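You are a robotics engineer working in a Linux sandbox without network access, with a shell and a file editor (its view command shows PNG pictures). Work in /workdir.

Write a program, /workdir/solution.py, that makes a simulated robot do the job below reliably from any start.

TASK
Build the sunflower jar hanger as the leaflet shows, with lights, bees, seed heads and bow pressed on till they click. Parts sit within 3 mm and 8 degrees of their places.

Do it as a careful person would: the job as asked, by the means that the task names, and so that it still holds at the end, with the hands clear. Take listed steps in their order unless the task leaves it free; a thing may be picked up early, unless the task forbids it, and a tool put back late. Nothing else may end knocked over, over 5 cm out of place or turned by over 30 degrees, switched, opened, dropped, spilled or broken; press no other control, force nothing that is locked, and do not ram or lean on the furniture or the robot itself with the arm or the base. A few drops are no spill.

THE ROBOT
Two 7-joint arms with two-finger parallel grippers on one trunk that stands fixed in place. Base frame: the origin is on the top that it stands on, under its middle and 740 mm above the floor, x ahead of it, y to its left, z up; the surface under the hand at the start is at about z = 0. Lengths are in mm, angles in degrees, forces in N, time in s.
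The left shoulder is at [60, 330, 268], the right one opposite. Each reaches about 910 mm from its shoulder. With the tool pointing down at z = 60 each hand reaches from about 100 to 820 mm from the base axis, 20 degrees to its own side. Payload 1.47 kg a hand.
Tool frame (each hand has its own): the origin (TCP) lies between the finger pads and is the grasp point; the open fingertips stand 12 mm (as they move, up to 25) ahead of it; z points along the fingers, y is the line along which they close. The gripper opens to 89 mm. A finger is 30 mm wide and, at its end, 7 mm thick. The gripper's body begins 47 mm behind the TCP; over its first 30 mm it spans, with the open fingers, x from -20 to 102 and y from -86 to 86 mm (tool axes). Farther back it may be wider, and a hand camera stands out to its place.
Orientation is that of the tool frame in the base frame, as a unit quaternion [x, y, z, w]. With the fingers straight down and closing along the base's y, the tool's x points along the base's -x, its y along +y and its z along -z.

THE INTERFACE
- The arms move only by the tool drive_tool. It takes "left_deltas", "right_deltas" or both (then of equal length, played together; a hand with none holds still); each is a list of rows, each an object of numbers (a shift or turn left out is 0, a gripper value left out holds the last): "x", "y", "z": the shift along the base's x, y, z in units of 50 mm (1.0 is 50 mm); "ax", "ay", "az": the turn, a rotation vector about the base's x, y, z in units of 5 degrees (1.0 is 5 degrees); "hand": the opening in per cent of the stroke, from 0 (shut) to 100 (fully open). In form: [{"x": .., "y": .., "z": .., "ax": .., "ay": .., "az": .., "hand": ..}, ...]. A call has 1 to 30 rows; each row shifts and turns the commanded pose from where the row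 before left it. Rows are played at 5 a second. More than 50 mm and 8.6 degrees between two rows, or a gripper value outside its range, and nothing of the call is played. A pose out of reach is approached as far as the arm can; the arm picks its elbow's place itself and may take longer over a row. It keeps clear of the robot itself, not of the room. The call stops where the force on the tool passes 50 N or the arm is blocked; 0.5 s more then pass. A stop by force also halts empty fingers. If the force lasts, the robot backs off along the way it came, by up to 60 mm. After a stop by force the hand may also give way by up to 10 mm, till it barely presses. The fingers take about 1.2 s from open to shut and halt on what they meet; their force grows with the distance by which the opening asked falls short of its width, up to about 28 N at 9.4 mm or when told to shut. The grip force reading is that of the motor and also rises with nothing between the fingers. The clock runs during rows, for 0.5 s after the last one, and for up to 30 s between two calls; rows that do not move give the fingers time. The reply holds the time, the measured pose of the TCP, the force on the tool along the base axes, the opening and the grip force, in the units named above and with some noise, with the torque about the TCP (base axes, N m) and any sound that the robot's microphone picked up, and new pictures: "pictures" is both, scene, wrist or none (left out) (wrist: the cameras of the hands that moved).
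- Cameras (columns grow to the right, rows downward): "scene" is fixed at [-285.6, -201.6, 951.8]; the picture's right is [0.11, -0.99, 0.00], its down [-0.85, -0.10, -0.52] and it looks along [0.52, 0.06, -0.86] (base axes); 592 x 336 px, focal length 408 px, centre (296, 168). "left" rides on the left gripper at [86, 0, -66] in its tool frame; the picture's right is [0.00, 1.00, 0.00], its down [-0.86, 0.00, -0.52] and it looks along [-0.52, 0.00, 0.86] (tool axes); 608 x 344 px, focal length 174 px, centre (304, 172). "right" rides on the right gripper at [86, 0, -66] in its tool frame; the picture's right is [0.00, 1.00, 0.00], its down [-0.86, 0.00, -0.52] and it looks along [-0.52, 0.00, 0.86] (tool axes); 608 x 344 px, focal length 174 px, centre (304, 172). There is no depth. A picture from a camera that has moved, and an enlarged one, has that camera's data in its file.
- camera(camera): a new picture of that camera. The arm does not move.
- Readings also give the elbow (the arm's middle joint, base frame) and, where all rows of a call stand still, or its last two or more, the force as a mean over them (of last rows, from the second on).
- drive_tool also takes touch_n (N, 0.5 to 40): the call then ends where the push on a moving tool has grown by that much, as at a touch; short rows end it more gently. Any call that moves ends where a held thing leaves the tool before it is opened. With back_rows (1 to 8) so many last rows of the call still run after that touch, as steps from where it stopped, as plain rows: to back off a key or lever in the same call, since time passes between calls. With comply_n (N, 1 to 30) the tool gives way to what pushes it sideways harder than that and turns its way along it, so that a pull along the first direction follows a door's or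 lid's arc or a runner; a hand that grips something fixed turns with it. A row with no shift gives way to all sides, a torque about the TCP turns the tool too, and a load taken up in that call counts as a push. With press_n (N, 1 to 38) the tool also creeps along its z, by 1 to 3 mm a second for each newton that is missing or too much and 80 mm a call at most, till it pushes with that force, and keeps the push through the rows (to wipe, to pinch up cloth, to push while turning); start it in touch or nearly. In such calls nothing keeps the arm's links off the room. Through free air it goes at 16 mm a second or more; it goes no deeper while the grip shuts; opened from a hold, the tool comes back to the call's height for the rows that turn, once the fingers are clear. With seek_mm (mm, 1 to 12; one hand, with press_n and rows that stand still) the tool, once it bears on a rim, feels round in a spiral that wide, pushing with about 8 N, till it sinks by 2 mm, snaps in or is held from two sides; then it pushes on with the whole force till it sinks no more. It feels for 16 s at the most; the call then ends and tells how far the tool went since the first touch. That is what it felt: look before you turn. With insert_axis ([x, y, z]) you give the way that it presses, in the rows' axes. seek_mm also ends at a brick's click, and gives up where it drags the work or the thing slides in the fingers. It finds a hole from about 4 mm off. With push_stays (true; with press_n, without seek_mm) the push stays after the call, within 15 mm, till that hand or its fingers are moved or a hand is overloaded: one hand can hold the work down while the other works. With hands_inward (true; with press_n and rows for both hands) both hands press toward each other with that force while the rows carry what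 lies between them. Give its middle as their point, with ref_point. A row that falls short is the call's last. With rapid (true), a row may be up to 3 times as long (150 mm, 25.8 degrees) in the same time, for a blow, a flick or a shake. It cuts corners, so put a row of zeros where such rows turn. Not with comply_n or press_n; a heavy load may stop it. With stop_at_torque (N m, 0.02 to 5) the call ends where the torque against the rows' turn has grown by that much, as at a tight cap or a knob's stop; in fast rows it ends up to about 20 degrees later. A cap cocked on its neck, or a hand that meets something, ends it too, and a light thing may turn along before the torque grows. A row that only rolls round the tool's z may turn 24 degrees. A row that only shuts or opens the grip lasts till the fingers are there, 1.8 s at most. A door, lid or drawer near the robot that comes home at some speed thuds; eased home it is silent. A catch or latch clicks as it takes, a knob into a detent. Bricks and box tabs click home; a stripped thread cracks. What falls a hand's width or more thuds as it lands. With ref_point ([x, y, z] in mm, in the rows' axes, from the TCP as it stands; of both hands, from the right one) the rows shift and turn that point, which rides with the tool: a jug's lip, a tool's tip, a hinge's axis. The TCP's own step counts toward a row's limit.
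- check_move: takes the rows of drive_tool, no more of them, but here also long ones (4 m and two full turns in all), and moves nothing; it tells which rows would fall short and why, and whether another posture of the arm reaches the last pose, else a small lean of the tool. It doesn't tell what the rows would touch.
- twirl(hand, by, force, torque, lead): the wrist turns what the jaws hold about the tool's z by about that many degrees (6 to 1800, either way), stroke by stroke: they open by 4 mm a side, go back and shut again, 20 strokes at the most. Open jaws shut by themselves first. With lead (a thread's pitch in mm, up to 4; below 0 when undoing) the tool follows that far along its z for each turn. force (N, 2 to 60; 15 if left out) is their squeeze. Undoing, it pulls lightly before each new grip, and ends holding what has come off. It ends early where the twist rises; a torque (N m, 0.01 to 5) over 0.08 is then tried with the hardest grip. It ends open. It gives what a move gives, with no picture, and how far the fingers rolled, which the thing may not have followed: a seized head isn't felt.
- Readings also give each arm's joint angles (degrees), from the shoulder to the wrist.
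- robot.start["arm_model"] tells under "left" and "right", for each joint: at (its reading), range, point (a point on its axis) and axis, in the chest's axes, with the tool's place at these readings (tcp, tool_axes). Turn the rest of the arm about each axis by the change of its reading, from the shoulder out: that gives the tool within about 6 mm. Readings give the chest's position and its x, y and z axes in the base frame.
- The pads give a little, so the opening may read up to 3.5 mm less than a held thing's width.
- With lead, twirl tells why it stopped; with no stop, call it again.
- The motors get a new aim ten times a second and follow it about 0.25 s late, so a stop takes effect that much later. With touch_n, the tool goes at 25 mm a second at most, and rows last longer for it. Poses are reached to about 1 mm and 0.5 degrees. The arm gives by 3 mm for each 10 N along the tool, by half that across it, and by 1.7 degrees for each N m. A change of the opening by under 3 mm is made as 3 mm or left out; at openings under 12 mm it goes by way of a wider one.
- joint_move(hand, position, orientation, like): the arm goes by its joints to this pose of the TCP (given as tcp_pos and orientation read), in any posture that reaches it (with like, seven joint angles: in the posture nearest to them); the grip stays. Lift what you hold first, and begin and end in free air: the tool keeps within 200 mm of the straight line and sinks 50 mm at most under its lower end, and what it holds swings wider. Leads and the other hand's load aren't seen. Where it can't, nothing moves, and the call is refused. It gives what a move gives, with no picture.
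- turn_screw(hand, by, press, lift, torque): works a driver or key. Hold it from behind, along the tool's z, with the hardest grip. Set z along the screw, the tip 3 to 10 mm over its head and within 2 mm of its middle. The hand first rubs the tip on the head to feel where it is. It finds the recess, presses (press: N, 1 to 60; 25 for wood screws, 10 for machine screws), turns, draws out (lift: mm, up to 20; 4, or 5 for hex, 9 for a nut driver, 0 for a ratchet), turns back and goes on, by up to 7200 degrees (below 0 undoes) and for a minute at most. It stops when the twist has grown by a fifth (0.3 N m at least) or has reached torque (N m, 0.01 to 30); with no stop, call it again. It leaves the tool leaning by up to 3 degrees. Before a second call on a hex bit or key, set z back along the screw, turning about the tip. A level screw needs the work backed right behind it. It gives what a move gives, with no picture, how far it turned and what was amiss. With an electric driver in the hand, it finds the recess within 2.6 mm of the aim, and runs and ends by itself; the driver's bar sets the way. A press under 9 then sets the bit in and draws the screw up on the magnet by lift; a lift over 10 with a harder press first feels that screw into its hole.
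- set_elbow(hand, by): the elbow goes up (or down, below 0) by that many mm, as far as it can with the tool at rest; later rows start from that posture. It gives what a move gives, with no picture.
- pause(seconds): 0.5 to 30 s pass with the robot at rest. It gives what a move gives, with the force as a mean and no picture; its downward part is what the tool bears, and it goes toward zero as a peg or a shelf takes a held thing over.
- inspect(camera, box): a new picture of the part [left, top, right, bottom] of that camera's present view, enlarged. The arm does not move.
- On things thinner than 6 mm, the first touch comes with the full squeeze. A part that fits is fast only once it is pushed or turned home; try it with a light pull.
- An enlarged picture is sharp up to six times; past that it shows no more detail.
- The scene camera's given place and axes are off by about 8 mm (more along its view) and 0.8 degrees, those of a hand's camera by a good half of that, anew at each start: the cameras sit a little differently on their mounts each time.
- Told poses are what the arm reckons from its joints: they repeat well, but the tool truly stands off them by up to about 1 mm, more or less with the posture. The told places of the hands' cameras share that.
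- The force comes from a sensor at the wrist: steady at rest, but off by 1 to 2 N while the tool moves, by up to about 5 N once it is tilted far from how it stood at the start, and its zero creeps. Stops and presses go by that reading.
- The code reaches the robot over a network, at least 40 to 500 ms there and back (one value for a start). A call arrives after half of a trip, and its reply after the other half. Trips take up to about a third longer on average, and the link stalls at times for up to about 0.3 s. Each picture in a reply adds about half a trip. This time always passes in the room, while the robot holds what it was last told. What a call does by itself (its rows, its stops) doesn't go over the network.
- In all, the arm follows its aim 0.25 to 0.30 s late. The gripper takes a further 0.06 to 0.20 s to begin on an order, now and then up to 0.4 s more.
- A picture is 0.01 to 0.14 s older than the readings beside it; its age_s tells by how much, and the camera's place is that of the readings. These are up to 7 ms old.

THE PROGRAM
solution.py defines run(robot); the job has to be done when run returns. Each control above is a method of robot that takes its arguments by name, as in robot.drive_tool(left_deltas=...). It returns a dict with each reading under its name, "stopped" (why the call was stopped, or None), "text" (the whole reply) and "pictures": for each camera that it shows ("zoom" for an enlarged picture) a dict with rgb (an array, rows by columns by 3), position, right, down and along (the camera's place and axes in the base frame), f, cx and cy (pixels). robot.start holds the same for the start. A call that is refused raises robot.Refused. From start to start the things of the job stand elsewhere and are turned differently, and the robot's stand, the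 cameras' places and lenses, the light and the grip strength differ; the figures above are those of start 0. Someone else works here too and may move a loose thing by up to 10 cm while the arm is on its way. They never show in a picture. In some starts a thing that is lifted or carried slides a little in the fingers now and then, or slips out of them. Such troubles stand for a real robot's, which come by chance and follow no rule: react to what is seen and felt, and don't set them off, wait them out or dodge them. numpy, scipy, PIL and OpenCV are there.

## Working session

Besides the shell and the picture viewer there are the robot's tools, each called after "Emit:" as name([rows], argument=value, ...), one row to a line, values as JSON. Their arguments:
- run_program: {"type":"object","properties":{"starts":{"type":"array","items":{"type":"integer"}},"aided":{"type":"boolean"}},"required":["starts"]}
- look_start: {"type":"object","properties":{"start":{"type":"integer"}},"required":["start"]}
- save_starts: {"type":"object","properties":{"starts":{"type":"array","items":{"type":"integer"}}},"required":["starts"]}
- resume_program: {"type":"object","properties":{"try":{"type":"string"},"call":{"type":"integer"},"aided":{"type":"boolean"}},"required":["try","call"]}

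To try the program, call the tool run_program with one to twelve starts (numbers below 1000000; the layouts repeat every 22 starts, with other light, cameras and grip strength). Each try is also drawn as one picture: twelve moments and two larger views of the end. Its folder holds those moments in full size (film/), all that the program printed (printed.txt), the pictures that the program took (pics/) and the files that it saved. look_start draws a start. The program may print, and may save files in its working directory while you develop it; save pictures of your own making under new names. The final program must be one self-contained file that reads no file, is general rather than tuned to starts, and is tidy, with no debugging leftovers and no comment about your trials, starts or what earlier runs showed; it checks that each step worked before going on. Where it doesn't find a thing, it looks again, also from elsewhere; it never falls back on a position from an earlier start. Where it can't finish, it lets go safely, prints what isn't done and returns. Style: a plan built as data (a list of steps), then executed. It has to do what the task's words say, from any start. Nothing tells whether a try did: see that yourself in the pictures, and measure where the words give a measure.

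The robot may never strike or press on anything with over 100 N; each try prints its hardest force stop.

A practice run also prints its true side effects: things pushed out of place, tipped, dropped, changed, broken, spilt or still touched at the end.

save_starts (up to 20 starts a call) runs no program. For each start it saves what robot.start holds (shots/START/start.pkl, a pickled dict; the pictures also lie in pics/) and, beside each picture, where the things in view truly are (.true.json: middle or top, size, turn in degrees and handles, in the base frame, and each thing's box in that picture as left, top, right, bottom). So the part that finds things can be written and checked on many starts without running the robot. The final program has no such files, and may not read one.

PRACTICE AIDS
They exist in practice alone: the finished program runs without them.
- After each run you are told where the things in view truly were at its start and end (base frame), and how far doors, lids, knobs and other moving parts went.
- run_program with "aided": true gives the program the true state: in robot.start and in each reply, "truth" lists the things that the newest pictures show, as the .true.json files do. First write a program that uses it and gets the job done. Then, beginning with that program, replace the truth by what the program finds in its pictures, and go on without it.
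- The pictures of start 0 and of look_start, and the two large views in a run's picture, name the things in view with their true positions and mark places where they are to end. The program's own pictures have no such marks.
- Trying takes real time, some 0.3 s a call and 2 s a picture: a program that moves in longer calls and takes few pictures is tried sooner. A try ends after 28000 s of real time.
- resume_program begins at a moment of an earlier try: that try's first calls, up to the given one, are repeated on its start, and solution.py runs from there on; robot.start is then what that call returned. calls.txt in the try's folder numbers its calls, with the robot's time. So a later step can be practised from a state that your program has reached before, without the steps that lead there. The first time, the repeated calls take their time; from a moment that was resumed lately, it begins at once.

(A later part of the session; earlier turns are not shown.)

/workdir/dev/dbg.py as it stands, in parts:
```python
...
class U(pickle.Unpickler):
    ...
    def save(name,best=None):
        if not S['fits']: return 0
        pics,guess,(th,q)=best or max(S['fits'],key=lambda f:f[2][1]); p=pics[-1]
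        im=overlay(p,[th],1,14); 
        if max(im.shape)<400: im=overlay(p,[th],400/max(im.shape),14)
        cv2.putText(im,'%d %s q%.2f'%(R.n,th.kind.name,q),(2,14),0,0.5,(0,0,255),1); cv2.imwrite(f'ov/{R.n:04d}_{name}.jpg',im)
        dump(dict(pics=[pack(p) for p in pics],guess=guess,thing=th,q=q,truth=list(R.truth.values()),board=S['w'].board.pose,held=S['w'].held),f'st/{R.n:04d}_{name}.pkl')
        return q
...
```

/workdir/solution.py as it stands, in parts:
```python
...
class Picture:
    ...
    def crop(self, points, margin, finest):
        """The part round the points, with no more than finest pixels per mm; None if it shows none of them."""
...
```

View /workdir/v/e1.png

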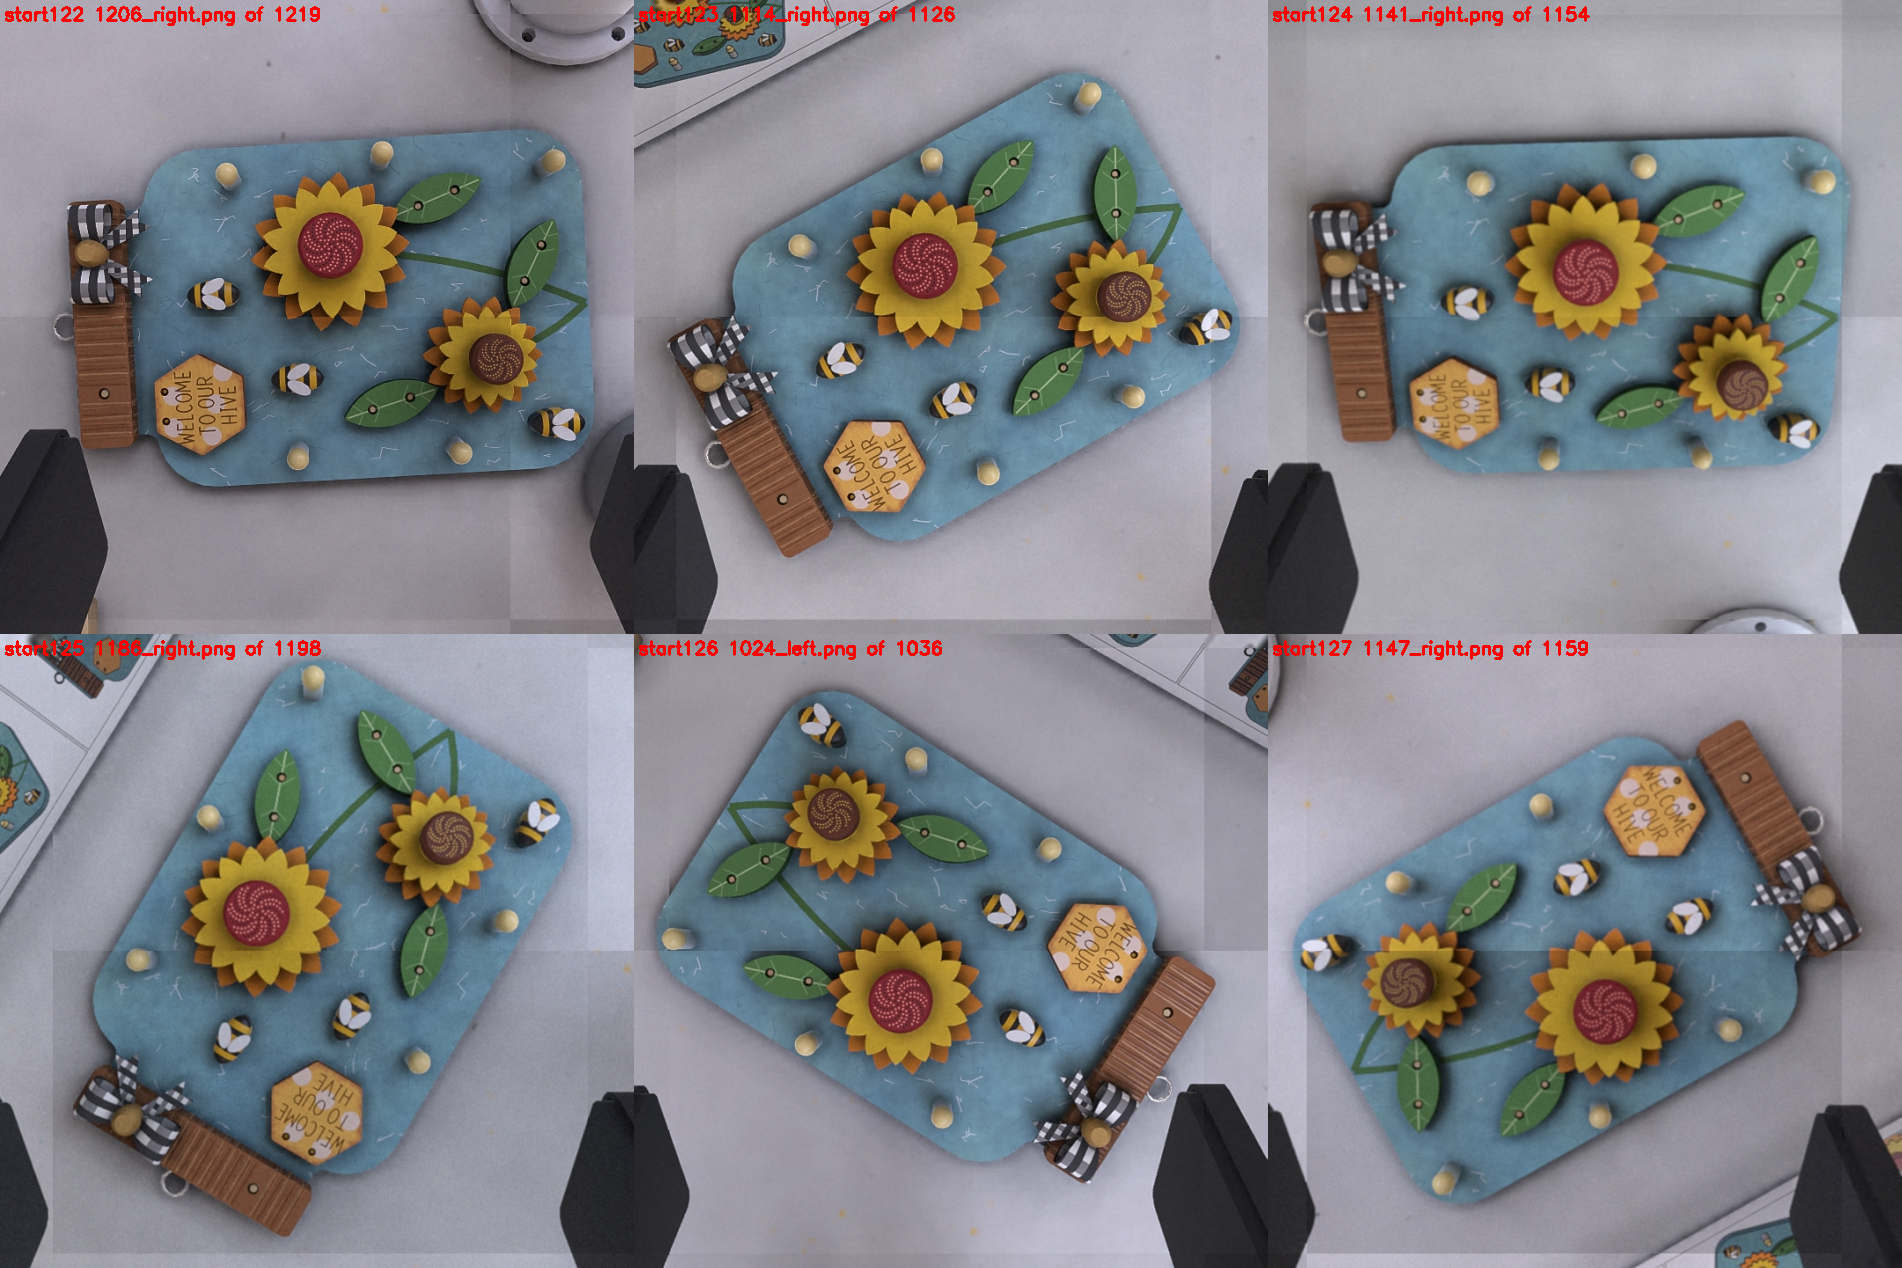

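View /workdir/v/e2.png

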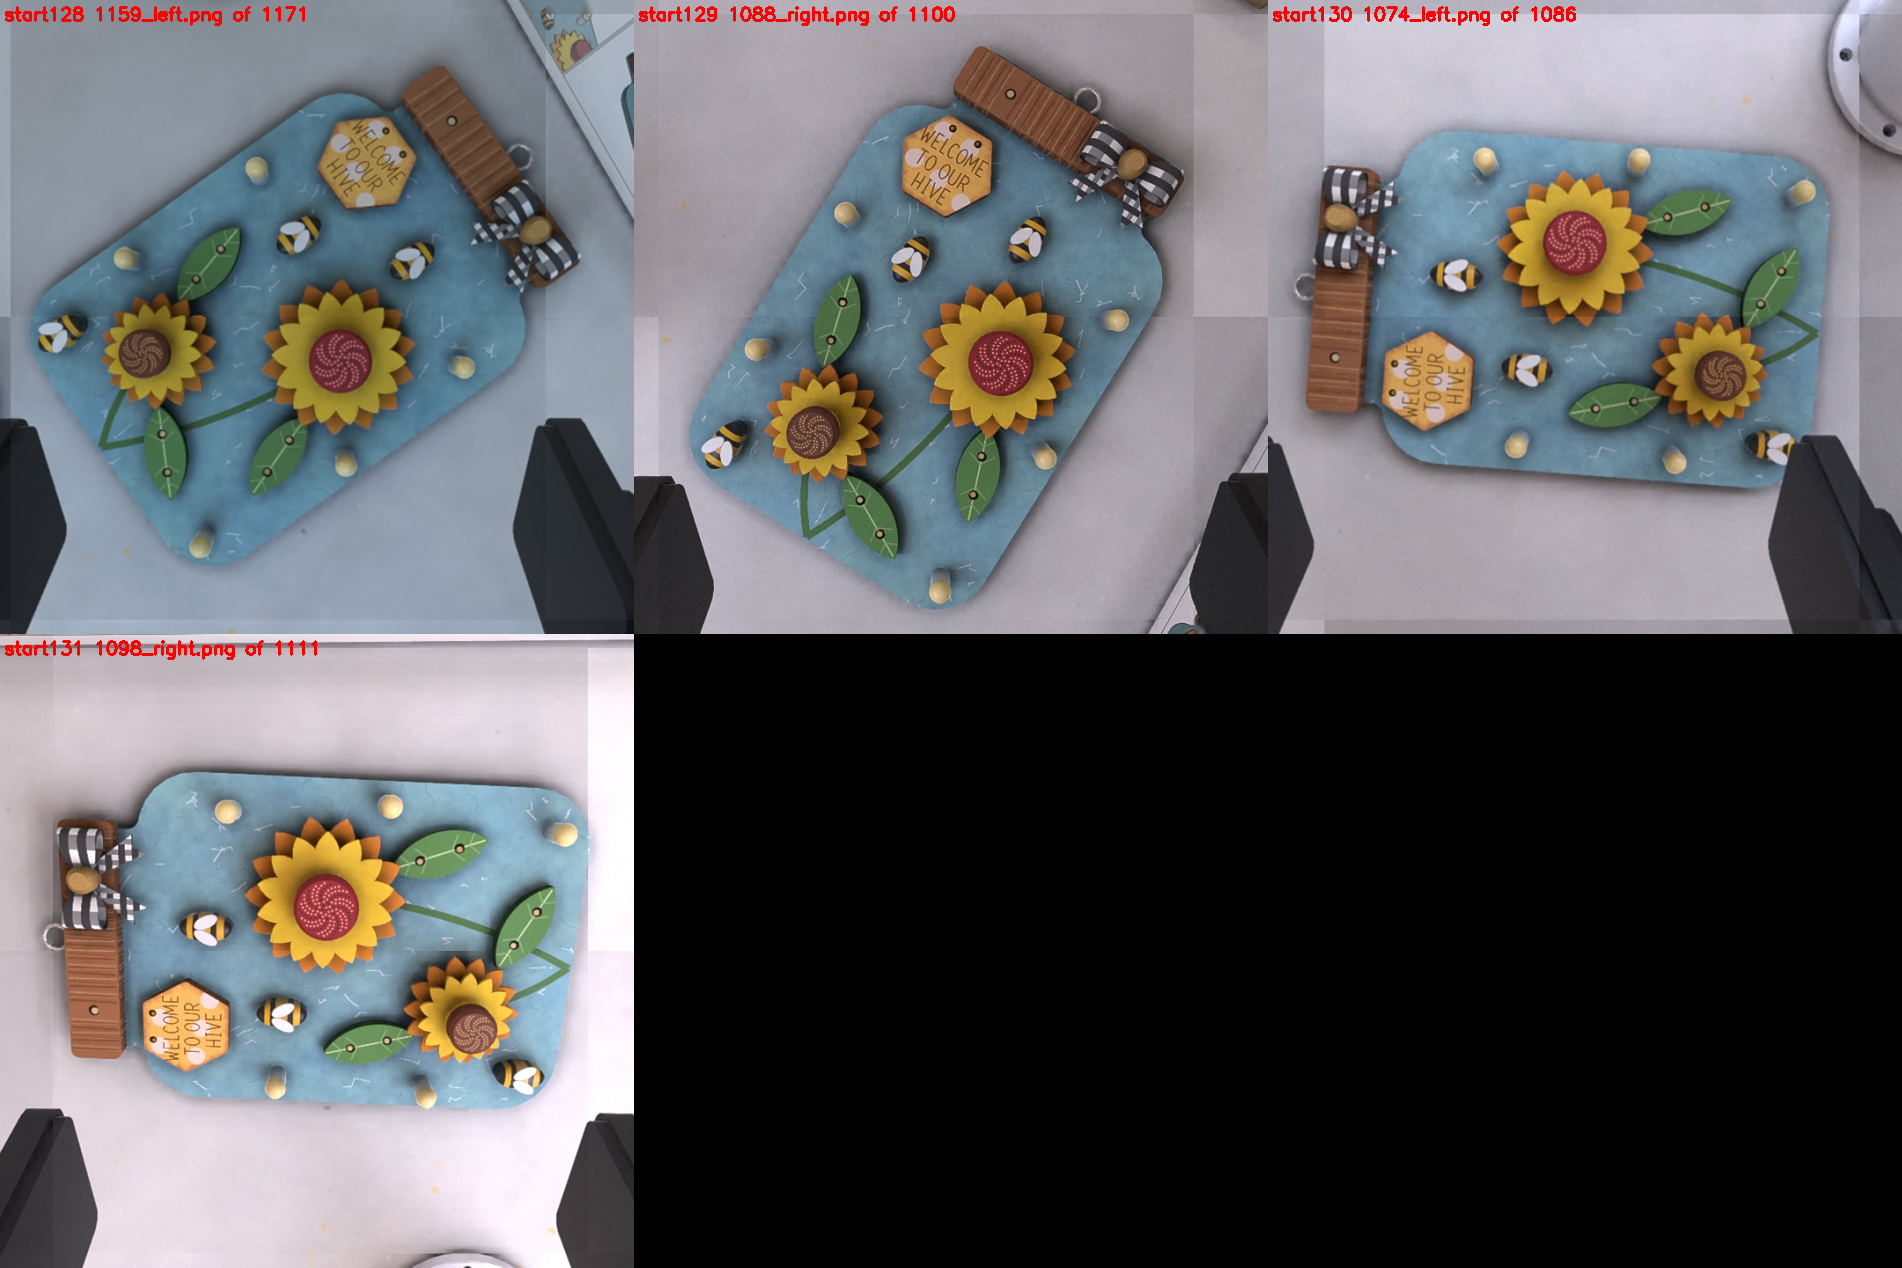

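```bash
cd /workdir; cmp solution.py dev/final_v2.py && echo same; wc -l solution.py; ls runs | tail -25; ls runs/049_start122 runs/049_start122/film; cat runs/049_start122/printed.txt | head -60
```

```text
same
2443 solution.py
046_start5
047_start3
047_start5
048_start110
048_start111
048_start112
048_start113
048_start114
048_start115
048_start116
048_start117
048_start118
048_start119
048_start120
048_start121
049_start122
049_start123
049_start124
049_start125
049_start126
049_start127
049_start128
049_start129
049_start130
049_start131
runs/049_start122:
calls.txt
film
film.png
pics
printed.txt
solution.py

runs/049_start122/film:
00_0s.png
01_48s.png
02_104s.png
03_165s.png
04_257s.png
05_410s.png
06_626s.png
07_780s.png
08_961s.png
09_1184s.png
10_1474s.png
11_1741s.png
leaf 1: the leaf or the board has shifted
welcome plate: the part slipped out of the fingers
large yellow ring: the part slipped out of the fingers
The jar hanger is built.
```

View /workdir/runs/049_start122/film.png

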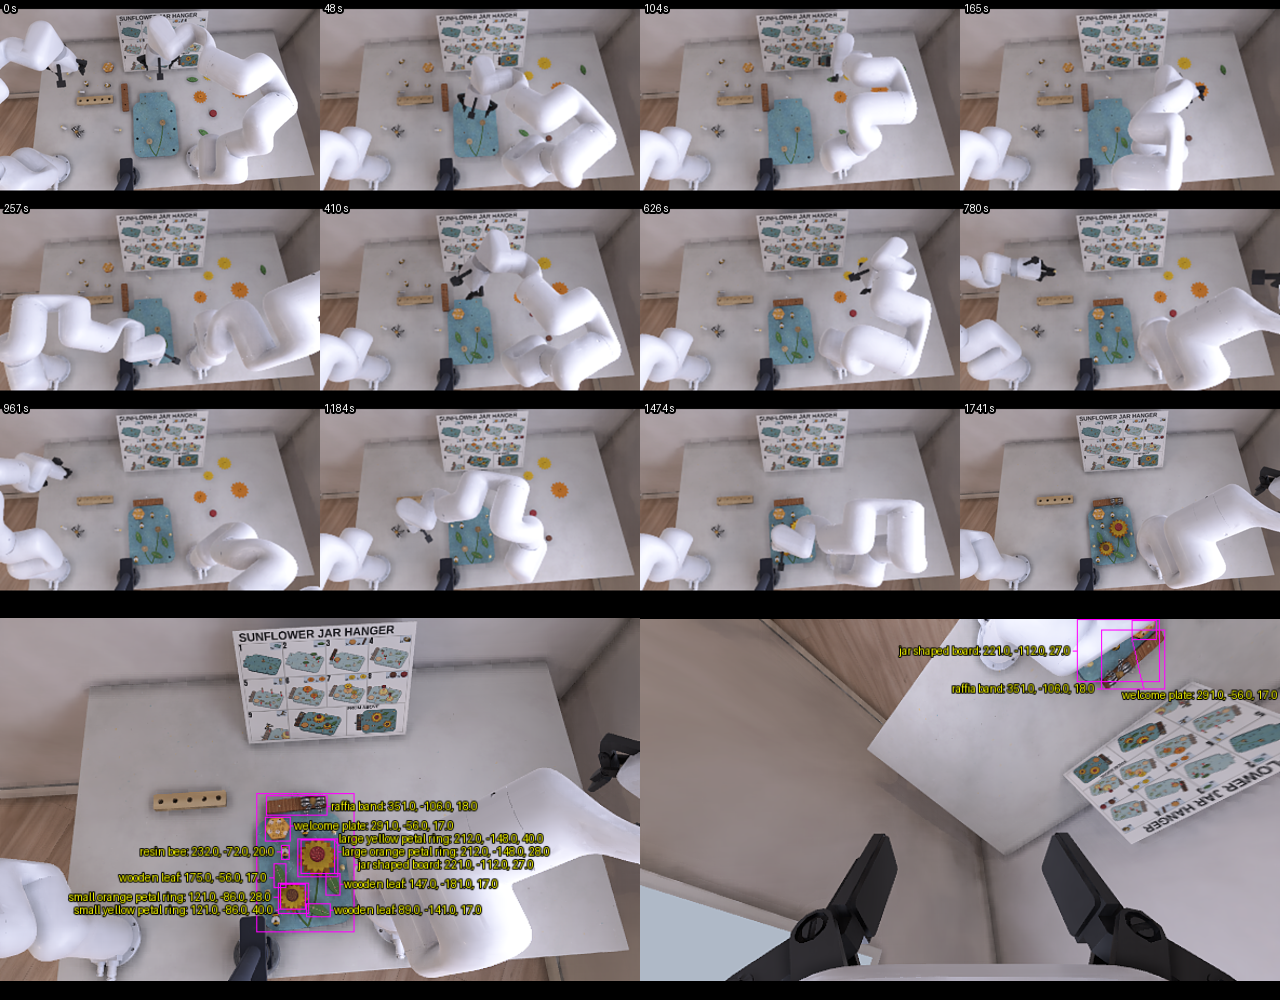

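```bash
cd /workdir; wc -l runs/049_start122/calls.txt; head -c 600 runs/049_start122/calls.txt; echo; ls runs/049_start122/pics | grep scene | grep png | head -40; for d in runs/048_* runs/049_*; do echo "== $d"; cat $d/printed.txt; done
```

```text
1149 runs/049_start122/calls.txt
1 6.3 s joint_move
2 8.7 s joint_move
3 11.2 s joint_move
4 12.5 s pause
5 12.8 s camera
6 13.8 s inspect
7 14.2 s inspect
8 17.7 s joint_move
9 18.9 s pause
10 19.2 s camera
11 19.6 s inspect
12 20.0 s inspect
13 20.4 s inspect
14 20.9 s inspect
15 23.4 s joint_move
16 24.6 s pause
17 24.9 s camera
18 25.3 s inspect
19 25.7 s inspect
20 26.1 s inspect
21 26.5 s inspect
22 28.1 s joint_move
23 31.2 s joint_move
24 32.5 s pause
25 32.7 s camera
26 33.1 s inspect
27 33.5 s inspect
28 36.7 s joint_move
29 39.6 s joint_move
30 42.4 s joint_move
31 45.1 s joint_move
32 47.9 s joint_move
33 49.1 s p
000_scene.png
== runs/048_start110
light 5: the right arm was stopped on its way: it fell short
The jar hanger is built.
== runs/048_start111
welcome plate: the fingers didn't close on the plate
welcome plate: the plate isn't where it was
The jar hanger is built.
== runs/048_start112
light 3: the part slipped out of the fingers
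light 3: the part slipped out of the fingers
small orange ring: the part slipped out of the fingers
The jar hanger is built.
== runs/048_start113
bee 2: the bee isn't where it was
bee 3: the fingers didn't close on the bee
bee 3: the bee isn't where it was
The jar hanger is built.
== runs/048_start114
bee 1: the part slipped out of the fingers
light 3: there is no free way for the right arm
The jar hanger is built.
== runs/048_start115
raffia band: the fingers can't get down beside the band
raffia band: the band isn't where it was
bee 2: the fingers can't get down beside the bee
The jar hanger is built.
== runs/048_start116
The jar hanger is built.
== runs/048_start117
The jar hanger is built.
== runs/048_start118
bee 1: the part slipped out of the fingers
light 2: the light or the board has shifted
light 2: the light or the board has shifted
The jar hanger is built.
== runs/048_start119
leaf 2: the fingers didn't close on the leaf
leaf 2: the leaf isn't where it was
The jar hanger is built.
== runs/048_start120
The jar hanger is built.
== runs/048_start121
The jar hanger is built.
== runs/049_start122
leaf 1: the leaf or the board has shifted
welcome plate: the part slipped out of the fingers
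large yellow ring: the part slipped out of the fingers
The jar hanger is built.
== runs/049_start123
leaf 2: there is no room for the fingers round the leaf
The jar hanger is built.
== runs/049_start124
leaf 1: the part slipped out of the fingers
bee 3: the fingers didn't close on the bee
bee 3: the bee isn't where it was
bee 3: the part slipped out of the fingers
The jar hanger is built.
== runs/049_start125
leaf 1: the fingers didn't close on the leaf
leaf 2: the leaf isn't where it was
light 1: the light can't be set down
light 1: the light can't be set down
light 5: the part slipped out of the fingers
The jar hanger is built.
== runs/049_start126
The jar hanger is built.
== runs/049_start127
leaf 3: the fingers didn't close on the leaf
leaf 3: the leaf isn't where it was
The jar hanger is built.
== runs/049_start128
leaf 3: the fingers didn't close on the leaf
leaf 3: the leaf isn't where it was
The jar hanger is built.
== runs/049_start129
bow: the bow is no longer in the fingers
The jar hanger is built.
== runs/049_start130
The jar hanger is built.
== runs/049_start131
leaf 1: the part slipped out of the fingers
The jar hanger is built.
```

```bash
cd /workdir; python3 - <<'E'
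from PIL import Image
import glob
fs=sorted(glob.glob('runs/049_start122/film/*.png'))[:6]
ims=[Image.open(f).convert('RGB') for f in fs]
print([i.size for i in ims])
w,h=ims[0].size
box=(int(w*.25),int(h*.3),int(w*.8),h)
cr=[i.crop(box).resize(((box[2]-box[0])*2,(box[3]-box[1])*2),Image.LANCZOS) for i in ims]
W,H=cr[0].size
m=Image.new('RGB',(W*3,H*2))
for k,c in enumerate(cr): m.paste(c,((k%3)*W,(k//3)*H))
m.save('v/s122.png'); print(m.size)
E
awk '$2>45 && $2<215' runs/049_start122/calls.txt | grep -v inspect | cut -c1-80 | head -120; ls runs | grep -E "start(12|34|56|78|100)$"; grep -n "has shifted" solution.py
```

```text
[(640, 400), (640, 400), (640, 400), (640, 400), (640, 400), (640, 400)]
(2112, 1120)
31 45.1 s joint_move
32 47.9 s joint_move
33 49.1 s pause
34 49.4 s camera
37 53.1 s joint_move
38 54.4 s pause
39 54.6 s camera
44 58.9 s joint_move
45 60.2 s pause
46 60.5 s camera
51 65.2 s joint_move
52 68.2 s joint_move
53 69.4 s pause
54 69.7 s camera
59 74.6 s joint_move
60 75.9 s pause
61 76.1 s camera
75 98.9 s drive_tool
76 101.1 s joint_move
77 102.7 s drive_tool
78 103.9 s pause
79 104.2 s camera
81 106.9 s drive_tool
82 108.5 s drive_tool
83 110.3 s drive_tool
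84 112.0 s drive_tool
85 113.5 s drive_tool
86 115.3 s drive_tool
87 117.6 s joint_move
88 119.4 s joint_move
89 120.8 s joint_move
90 122.4 s joint_move
91 123.8 s joint_move
92 125.8 s drive_tool
93 128.6 s drive_tool
94 129.9 s pause
95 130.1 s camera
98 133.3 s drive_tool
99 137.5 s joint_move
100 139.8 s drive_tool
101 141.1 s pause
102 141.3 s camera
105 143.9 s drive_tool
106 145.3 s drive_tool
107 148.1 s drive_tool
108 149.4 s pause
109 149.7 s camera
111 151.8 s drive_tool
112 153.4 s drive_tool
113 155.0 s drive_tool
114 156.2 s pause
115 156.5 s camera
118 159.3 s drive_tool
119 161.2 s joint_move
120 163.1 s joint_move
121 164.9 s joint_move
122 166.7 s joint_move
123 167.9 s drive_tool
124 169.2 s pause
125 169.4 s camera
127 172.3 s drive_tool
128 173.9 s drive_tool
129 175.8 s drive_tool
130 177.3 s drive_tool
131 179.4 s drive_tool
132 181.0 s drive_tool
133 183.2 s joint_move
134 184.4 s pause
135 184.7 s camera
137 188.4 s drive_tool
138 190.8 s drive_tool
139 192.2 s drive_tool
140 193.7 s drive_tool
141 195.2 s drive_tool
142 198.5 s joint_move
143 200.3 s joint_move
144 202.0 s joint_move
145 203.8 s drive_tool
146 206.2 s joint_move
147 207.8 s joint_move
148 209.4 s joint_move
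149 211.8 s joint_move
150 212.8 s joint_move
019_start12
026_start12
027_start12
031_start12
033_start12
2258:                raise Trouble(f"the {step.kind.name} or the board has shifted")
```

View /workdir/v/s122.png

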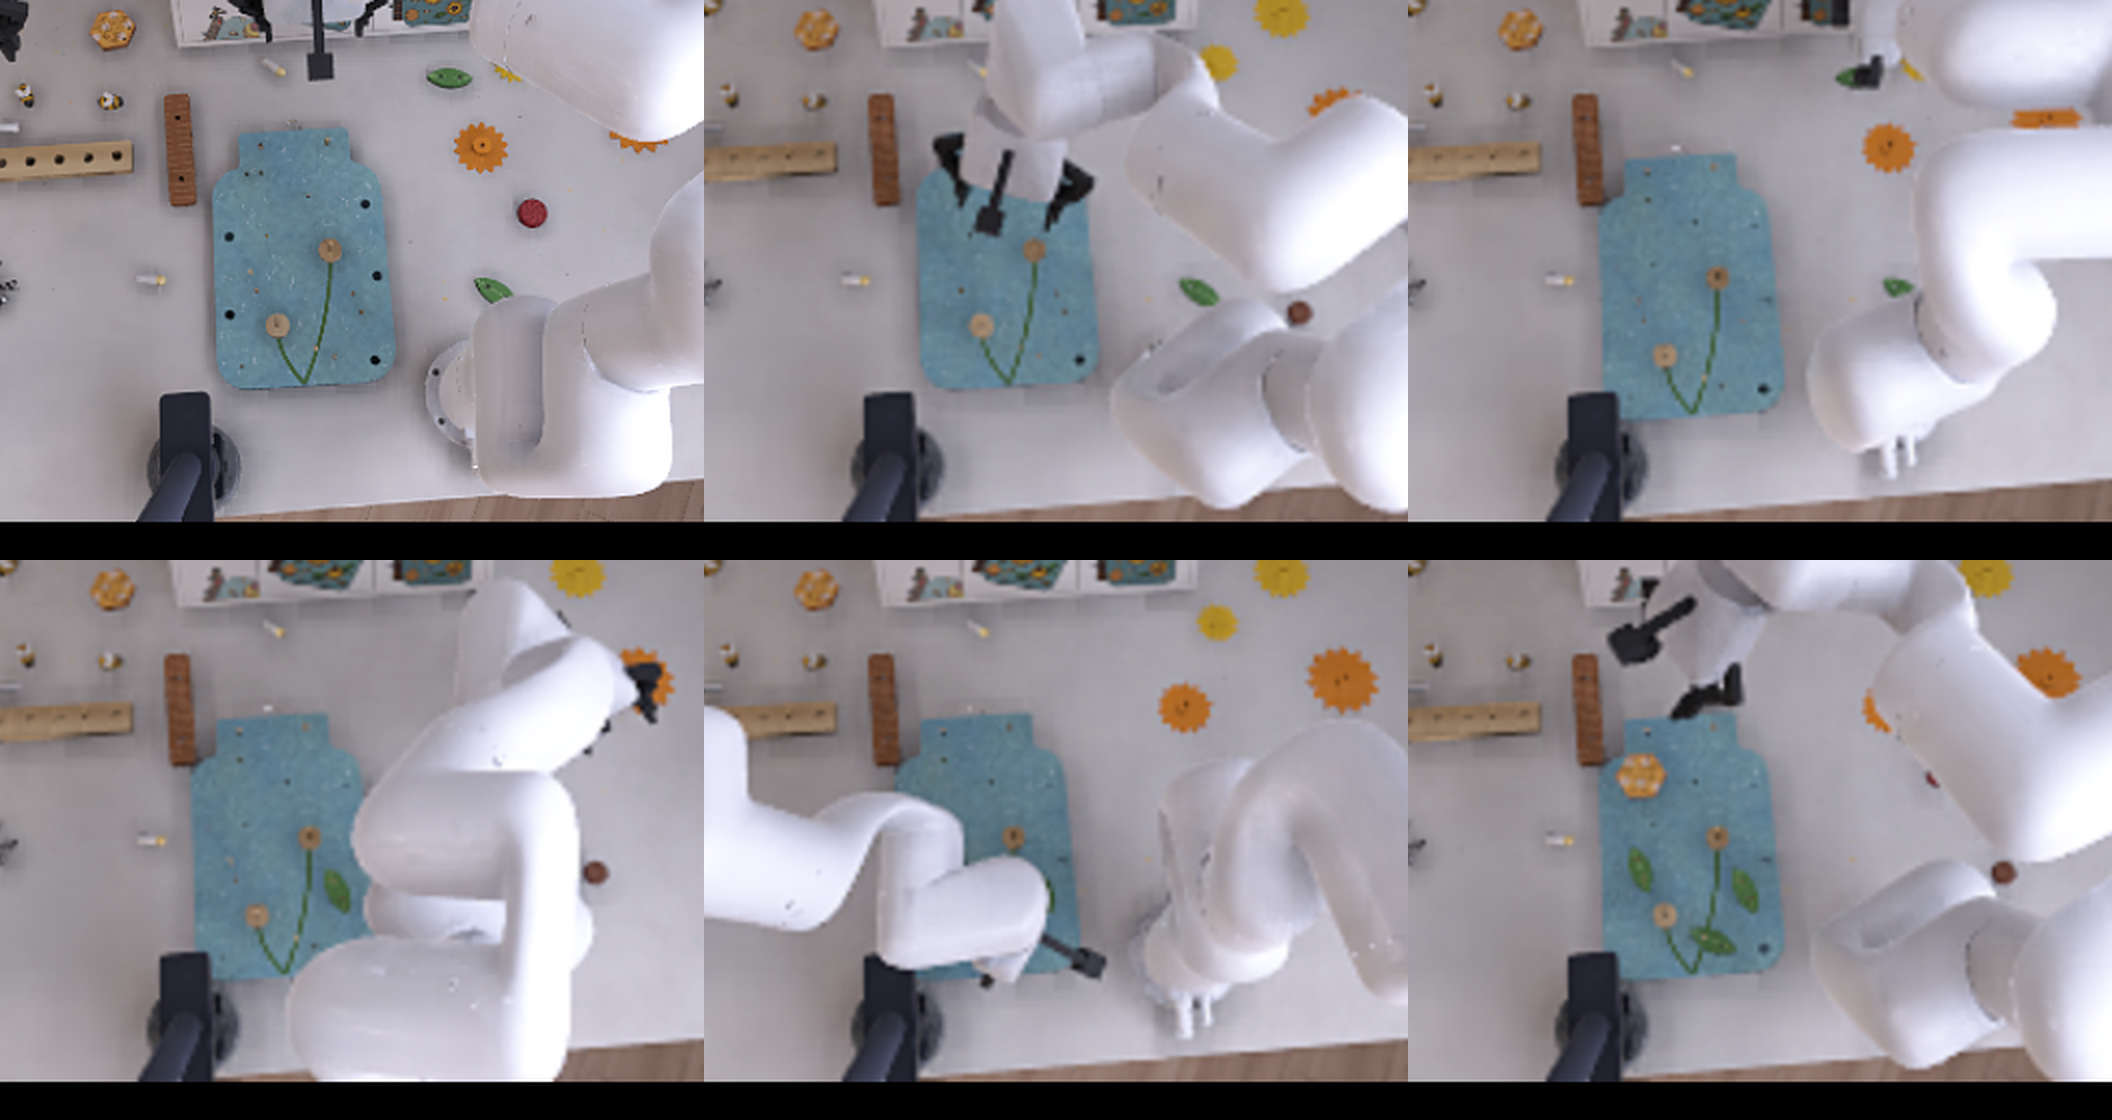

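```bash
cd /workdir; sed -n 2225,2443p solution.py; cat dev/ends.py
```

```text
        else:
            self.lose(thing.kind, placed.middle, 70)

    def feel_in(self, step, hand, goal, width):
        """Lower the held part to the tool's goal, feeling round if it bears on a rim; returns whether it went in."""
        for height in (6, 2.5):
            self.move(hand, raised(goal, step.entry + height), step=4, rest=2)
        left, inside = self.lower(hand, goal, 4), min(step.entry - 2.2, 3.5)
        if left > step.entry + 3:
            self.refused[hand].append(self.joints(hand))
            self.suspect(goal[:3, 3], 60, 2)
            raise Trouble(f"something is in the way of the {step.kind.name}")
        if left > inside:
            self.shift(hand, [], rest=2, press_n=5, seek_mm=width, insert_axis=[0, 0, -1])
            x, y, left = self.tool(hand)[:3, 3] - goal[:3, 3]
            if left < inside:
                self.board.pose = flat(x, y) @ self.board.pose
        return left < inside

    def insert(self, step):
        """Put the held part onto its pin or into its hole, and let go once it is there."""
        held, hand = self.held, self.held.hand
        seats = step.kind.alike(step.seat)
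        seat = seats[self.carry(self.board.pose @ seats)]
        self.clicked = went_in = False
        for width in (2.5, 2.5, 4, 4):
            goal = self.board.pose @ seat @ held.tool
            self.move(hand, raised(goal, step.entry + 12), step=15, touch_n=8)
            whole, before = self.look(hand, goal[:3, 3]), self.in_hand()
            thing = self.sight_held(whole)
            self.sight_board(whole, apply(self.board.pose, seat[:3, 3]), [thing])
            goal = self.board.pose @ seat @ held.tool
            if np.any(np.greater(apart(self.tool(hand), raised(goal, step.entry + 12)), (25, 10))):
                raise Trouble(f"the {step.kind.name} or the board has shifted")
            sure = went_in and np.all(np.less(off_seat(thing, before.pose), (1.5, 4)))  # it went in without sliding
            went_in = self.feel_in(step, hand, goal, width)
            if went_in and (self.clicked or sure or self.sits(step, self.in_hand(), self.look(hand, goal[:3, 3]), 4)):
                self.inserted_by = hand
                return self.release(8)
            self.shift(hand, [0, 0, goal[2, 3] + step.entry + 6 - self.tool(hand)[2, 3]], step=8)
        held.troubles += 1
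        raise Trouble(f"the {step.kind.name} won't go on")

    def sits(self, step, guess, whole, within):
        """Whether the picture shows the part, taken to be at the guess, within that distance of its seat."""
        picture = replace(self.enlarge(whole, guess.points, 12), gloom=0.4)
        thing, quality = refine([picture], guess, [2, 2, 1, 2, 2, 4], (4, 2, 1, 0.7), BOARD_TOP - guess.pose[2, 3])
        return quality > FAIR and np.all(np.less(off_seat(thing, self.board.pose @ step.seat), (within, 7)))

    def press(self, step, hand):
        """Push the part home with the shut fingertips, harder and harder till it clicks; returns the hand used."""
        hand, goal, q = self.plan_press(step, hand)
        if np.abs(q - self.joints(hand)).max() > 20:
            self.travel(hand, q, 0)
        self.grip(hand, 0)
        self.move(hand, raised(goal, 8), step=15, touch_n=8, rest=3)
        idle = self.force(hand)
        loads = (10, 20, 29, 37, 43, 46, 48) if self.lower(hand, goal, 3, 1.2, 4) < 5 else ()
        touch, pushed = self.tool(hand)[:3, 3], np.zeros(3)
        for load in loads:
            push = (give(hand, self.joints(hand)) @ (self.force(hand) - idle - load * UP)
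                    + (touch - self.tool(hand)[:3, 3]) * [1, 1, 0])
            if self.clicked or self.shift(hand, push, rest=3):
                break
            pushed += push
        self.shift(hand, -pushed, step=5)
        if not self.clicked:
            self.refused[hand].append(self.joints(hand))
        self.shift(hand, [0, 0, HOVER - 10], step=15)
        return hand

    def check(self, step, hand):
        """Look at the board, from other sides if need be; returns whether the part sits on it as it should."""
        self.open_wide(hand, step.kind.holds[0].width)
        for turn in (0, 120, 120):
            seated = Thing(step.kind, self.board.pose @ step.seat)
            yaws = yaw_of(self.tool(hand)) + 180 + turn + np.array([-60, -30, 0, 30, 60])
            if turn and not self.view(hand, seated.middle, 190, (15, 30, 45), yaws):
                continue
            whole = self.look(hand, seated.middle)
            with suppress(Trouble):
                self.sight_board(whole, seated.middle, [seated])
            if self.sits(step, Thing(step.kind, self.board.pose @ step.seat), whole, 2.5):
                return True
        return False

    def secure(self, step):
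        """Press the inserted part home if it clicks, and make sure that it sits."""
        for _ in range(3 * step.clicks):
            if not self.clicked:
                self.inserted_by = self.press(step, self.inserted_by)
        sits = self.check(step, self.inserted_by) or self.clicked
        self.inserted_by = None
        if not sits:
            self.suspect(apply(self.board.pose, step.seat[:3, 3]), 60, 2)
            raise Trouble(f"the {step.kind.name} doesn't sit right")
        if step.clicks and not self.clicked:
            print(f"{step.name}: it sits in its place, but no click was heard")
        self.done.append(step)

    def next_transfer(self, step):
        """Plan the next transfer; till there is one, look round and push parts out of tight spots."""
        if self.doubt.max() > 1:
            self.survey()
        for attempt in range(14):
            transfer = self.plan(step)
            if transfer:
                return transfer
            stuck = [thing for thing in self.things if thing.kind is step.kind]
            if stuck and attempt > 1:
                self.sweep(stuck[attempt % len(stuck)])
            self.survey(self.fallen.get(step.kind) if attempt % 2 else None)
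        raise Missing(f"no {step.kind.name} can be found that a hand can take")

    def advance(self, step):
        """Do the next thing that the step needs."""
        if self.held and self.held.troubles > (self.held.spot is None):
            self.held = self.aside([self.held]) or self.held
        if self.inserted_by:
            self.secure(step)
        elif not self.held:
            self.pick(self.next_transfer(step))
        elif self.held.spot is None:
            self.insert(step)
        else:
            self.set_down()

    def recover(self, trouble):
        """Get the hands clear after trouble, and note where a lost part may lie."""
        if self.held and isinstance(trouble, Dropped):
            self.lose(self.held.thing.kind, self.tool(self.held.hand)[:3, 3], 120)
            self.held = None
            self.call("pause", seconds=2)
        if self.held:
            self.held.troubles += 1
            self.refused[self.held.hand].append(self.joints(self.held.hand))
        for hand in HANDS:
            with suppress(Trouble):
                self.rise(hand)

    def carry_out(self, step):
        """Do one step of the plan, trying again after trouble."""
        troubles = 0
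        for _ in range(70):
            if step in self.done or troubles > 20:
                break
            try:
                self.advance(step)
            except MISHAPS as trouble:
                print(f"{step.name}: {trouble}")
                troubles += 7 if isinstance(trouble, Missing) else 1
                self.recover(trouble)
        if step not in self.done:
            raise Trouble(f"the {step.name} can't be fitted")

    def look_over(self):
        """Look at the finished work; a step whose part has come loose again counts as not done."""
        self.fallen.update({step.kind: self.board.middle for step in self.done if not step.clicks})
        self.survey(self.board.middle)
        for step in [step for step in self.done if any(thing.kind is step.kind for thing in self.things)]:
            if not any(self.check(step, hand) for hand in HANDS):
                print(f"{step.name}: it has come loose")
                self.done.remove(step)

    def stand_clear(self):
        """Put down what is still held, and take the hands away from the work."""
        with suppress(*MISHAPS):
            if self.held:
                self.held = self.aside([self.held]) or self.held
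                if self.held.spot is not None:
                    self.set_down()
        with suppress(Trouble):
            if self.held:
                self.lower(self.held.hand, np.eye(4), 4, 10)
                self.release(12)
        for hand in HANDS if self.leaflet is not None else ():
            with suppress(*MISHAPS):
                self.rise(hand)
                self.park(hand)


def off_seat(thing, seat):
    """How far, and by what angle, a thing lies from its seat."""
    if not thing.kind.turns:
        return norm(thing.pose[:3, 3] - seat[:3, 3]), lean_of(inverse(seat) @ thing.pose)
    distances, angles = apart(thing.kind.alike(seat), thing.pose)
    return distances[0], angles.min()


# ---------------------------------------------------------------- the job, in the leaflet's order

PLAN = [
    *(Step(f"leaf {n}", LEAF, flat(x, y, BOARD_TOP, yaw), 8.8) for n, (x, y, yaw) in enumerate(LEAF_PLACES, 1)),
    Step("welcome plate", PLATE, flat(-82, -52, BOARD_TOP), 8.7),
    Step("raffia band", BAND, flat(-139, 0, BOARD_TOP), 17),
    *(Step(f"bee {n}", BEE, flat(*at, BOARD_TOP), 5.3, True) for n, at in enumerate(BEE_PINS, 1)),
    *(Step(f"light {n}", LIGHT, flat(*at, 4), 8, True) for n, at in enumerate(LIGHT_HOLES, 1)),
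    *(Step(f"{size} orange ring", RINGS[size, "orange"], flat(*at, 22), 31) for size, at in POSTS.items()),
    *(Step(f"{size} yellow ring", RINGS[size, "yellow"], flat(*at, 34, 180 / 14), 19) for size, at in POSTS.items()),
    *(Step(HEADS[size].name, HEADS[size], flat(*at, 46), 7, True) for size, at in POSTS.items()),
    Step("bow", BOW, flat(*BAND_PINS[0], 23), 6, True),
]


def run(robot):
    worker = Worker(robot)
    try:
        worker.get_bearings()
        worker.make_room(PLAN)
        for step in PLAN:
            worker.carry_out(step)
        worker.look_over()
        for step in PLAN:
            worker.carry_out(step)
    except MISHAPS as trouble:
        print(f"Stopped: {trouble}.")
    worker.stand_clear()
    missing = [step.name for step in PLAN if step not in worker.done]
    print("Not done: " + ", ".join(missing) if missing else "The jar hanger is built.")
"the last survey of each run, cropped to the board"
from kit import *
import json
def last(run):
    fs=sorted(glob.glob(run+'/pics/*.png'),key=lambda f:int(os.path.basename(f).split('_')[0]))
    groups=[]
    for f in fs:
        if 'zoom' in f and groups: groups[-1].append(f)
        else: groups.append([f])
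    g=[g for g in groups if len(g)>6][-1]; J=[json.load(open(f[:-3]+'json')) for f in g]; k=4
    key=lambda j,*n:next(j[a] for a in n if a in j)
    W=cv2.resize(cv2.imread(g[0]),None,fx=k,fy=k,interpolation=cv2.INTER_CUBIC); c=np.array([J[0]['cx'],J[0]['cy']])*k; f0=J[0]['f']*k
    for f,j in zip(g[1:],J[1:]):
        s=f0/j['f']; M=np.c_[s*np.eye(2),c-.5-s*(np.array([j['cx'],j['cy']])-.5)]; im=cv2.imread(f)
        cv2.copyTo(cv2.warpAffine(im,M,W.shape[1::-1],flags=cv2.INTER_CUBIC,borderMode=cv2.BORDER_REPLICATE),cv2.warpAffine(np.ones(im.shape[:2],np.uint8),M,W.shape[1::-1],flags=cv2.INTER_NEAREST),W)
    return W,c,J[0],os.path.basename(g[0]),int(os.path.basename(fs[-1]).split('_')[0])
if __name__=='__main__':
    ims=[]
    for run in sys.argv[1:]:
        W,c,j,n,m=last(run); x,y=np.int32(c); im=cv2.resize(W[y-360:y+360,x-360:x+360],None,fx=.88,fy=.88,interpolation=cv2.INTER_AREA)
        cv2.putText(im,f'{run[-8:]} {n} of {m}',(4,20),0,.6,(0,0,255),2); ims.append(im)
    cv2.imwrite('/workdir/v/m.png',mont(ims,3))
```

```bash
cd /workdir; sed -n 1,150p solution.py; grep -n "open(\|np.load\|pickle\|truth\|imwrite" solution.py
```

```text
"""Build the sunflower jar hanger as the leaflet shows.

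Lengths are in mm, angles in degrees; poses are 4 x 4 matrices in the base frame.
"""
import heapq
from contextlib import suppress
from dataclasses import dataclass, field, replace
from functools import cache, cached_property

import cv2
import numpy as np
from scipy.optimize import minimize
from scipy.spatial import ConvexHull, cKDTree
from scipy.spatial.transform import Rotation


class Trouble(Exception):
    """Something didn't go as planned; the message says what."""


class Dropped(Trouble):
    """What a hand held is no longer in it."""


class Missing(Trouble):
    """A long search has turned up no part that a hand can take."""


class Refusal(Trouble):
    """The robot wouldn't carry out a call."""


# A picture that shows nothing useful may break a calculation, too.
MISHAPS = (Trouble, ValueError, IndexError, cv2.error)


# ---------------------------------------------------------------- geometry

UP = np.array([0.0, 0.0, 1.0])


def about(axis, degrees):
    """Rotation matrices about the x, y or z axis (0, 1, 2)."""
    angle = np.radians(degrees)
    i, j = (axis + 1) % 3, (axis + 2) % 3
    R = np.zeros(np.shape(angle) + (3, 3))
    R[..., axis, axis] = 1
    R[..., i, i] = R[..., j, j] = np.cos(angle)
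    R[..., j, i] = np.sin(angle)
    R[..., i, j] = -R[..., j, i]
    return R


def pose(position=(0, 0, 0), R=np.eye(3)):
    T = np.eye(4)
    T[:3, :3], T[:3, 3] = R, position
    return T


def flat(x=0.0, y=0.0, z=0.0, yaw=0.0):
    return pose((x, y, z), about(2, yaw))


def twist(v):
    """The pose of a shift v[:3] and a rotation vector v[3:]."""
    return pose(v[:3], Rotation.from_rotvec(v[3:], degrees=True).as_matrix())


def inverse(T):
    return np.linalg.inv(T)


def apply(T, points):
    return np.asarray(points, float) @ np.swapaxes(T[..., :3, :3], -1, -2) + (
        T[:3, 3] if T.ndim == 2 else T[..., None, :3, 3])


def raised(T, by, slant=0.0):
    """The pose that much higher; with a slant, a leaning tool is drawn back along its fingers, too."""
    T = flat(z=by) @ T
    T[..., :2, 3] -= slant * by * T[..., :2, 2]
    return T


def difference(A, B):
    """Shift and rotation vector that lead from A to B, in the base's axes."""
    turn = B[..., :3, :3] @ np.swapaxes(A[..., :3, :3], -1, -2)
    return np.concatenate([B[..., :3, 3] - A[..., :3, 3],
                           Rotation.from_matrix(turn).as_rotvec(degrees=True)], -1)


def apart(A, B):
    """Distance and angle between two poses."""
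    d = difference(A, B)
    return norm(d[..., :3]), norm(d[..., 3:])


def norm(v):
    return np.linalg.norm(v, axis=-1)


def unit(v):
    return v / np.maximum(norm(v), 1e-9)[..., None]


def wrap(degrees, period=360.0):
    return (degrees + period / 2) % period - period / 2


def yaw_of(T):
    return np.degrees(np.arctan2(T[1, 0], T[0, 0]))


def levelled(T):
    """The nearest pose that stands upright on the table."""
    return flat(*T[:2, 3], 0, yaw_of(T))


def lean_of(T):
    """The angle between a pose's z axis and the vertical line."""
    return np.degrees(np.arccos(np.minimum(np.abs(T[..., 2, 2]), 1)))


def downward(yaw, tilt=0.0):
    """Tool axes with the camera facing along yaw and the fingers leaning that way by tilt."""
    return about(2, yaw) @ about(1, 180.0 - tilt)


# ---------------------------------------------------------------- what the things look like

# Paints: colour as a share of the table's, the least and most that light and shade make of it, and its scatter.
PAINTS = {
    "table": (1.0, 1.0, 1.0, 0.5, 1.5, 0.045), "white": (1.16, 1.17, 1.19, 0.5, 1.2, 0.06),
    "black": (0.29, 0.28, 0.29, 0.3, 1.4, 0.07), "check": (0.5, 0.5, 0.5, 0.2, 1.5, 0.07),
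    "hole": (0.25, 0.25, 0.25, 0.0, 1.4, 0.12), "blue": (0.69, 0.92, 1.0, 0.3, 1.25, 0.07),
    "green": (0.44, 0.65, 0.39, 0.25, 1.6, 0.06), "red": (0.72, 0.29, 0.32, 0.3, 1.6, 0.07),
    "brown": (0.56, 0.36, 0.27, 0.3, 1.3, 0.06), "raffia": (0.72, 0.49, 0.35, 0.4, 1.4, 0.06),
    "orange": (1.1, 0.68, 0.24, 0.4, 1.55, 0.07), "yellow": (1.14, 0.95, 0.29, 0.4, 1.5, 0.08),
    "honey": (1.3, 1.0, 0.54, 0.6, 1.2, 0.1), "pink": (1.31, 1.21, 1.15, 0.65, 1.15, 0.08),
    "ochre": (1.09, 0.84, 0.27, 0.45, 1.25, 0.1), "gold": (0.91, 0.72, 0.44, 0.45, 1.25, 0.07),
    "cream": (1.2, 1.1, 0.8, 0.55, 1.2, 0.08), "wood": (1.0, 0.86, 0.68, 0.45, 1.3, 0.07),
    "brass": (0.55, 0.52, 0.25, 0.4, 1.6, 0.12)}
PALETTE = np.array(list(PAINTS.values()), np.float32)


def oval(rx, ry=None, at=(0, 0), count=28):
    angles = np.linspace(0, 2 * np.pi, count, endpoint=False)
    return np.c_[rx * np.cos(angles), (ry or rx) * np.sin(angles)] + at
```

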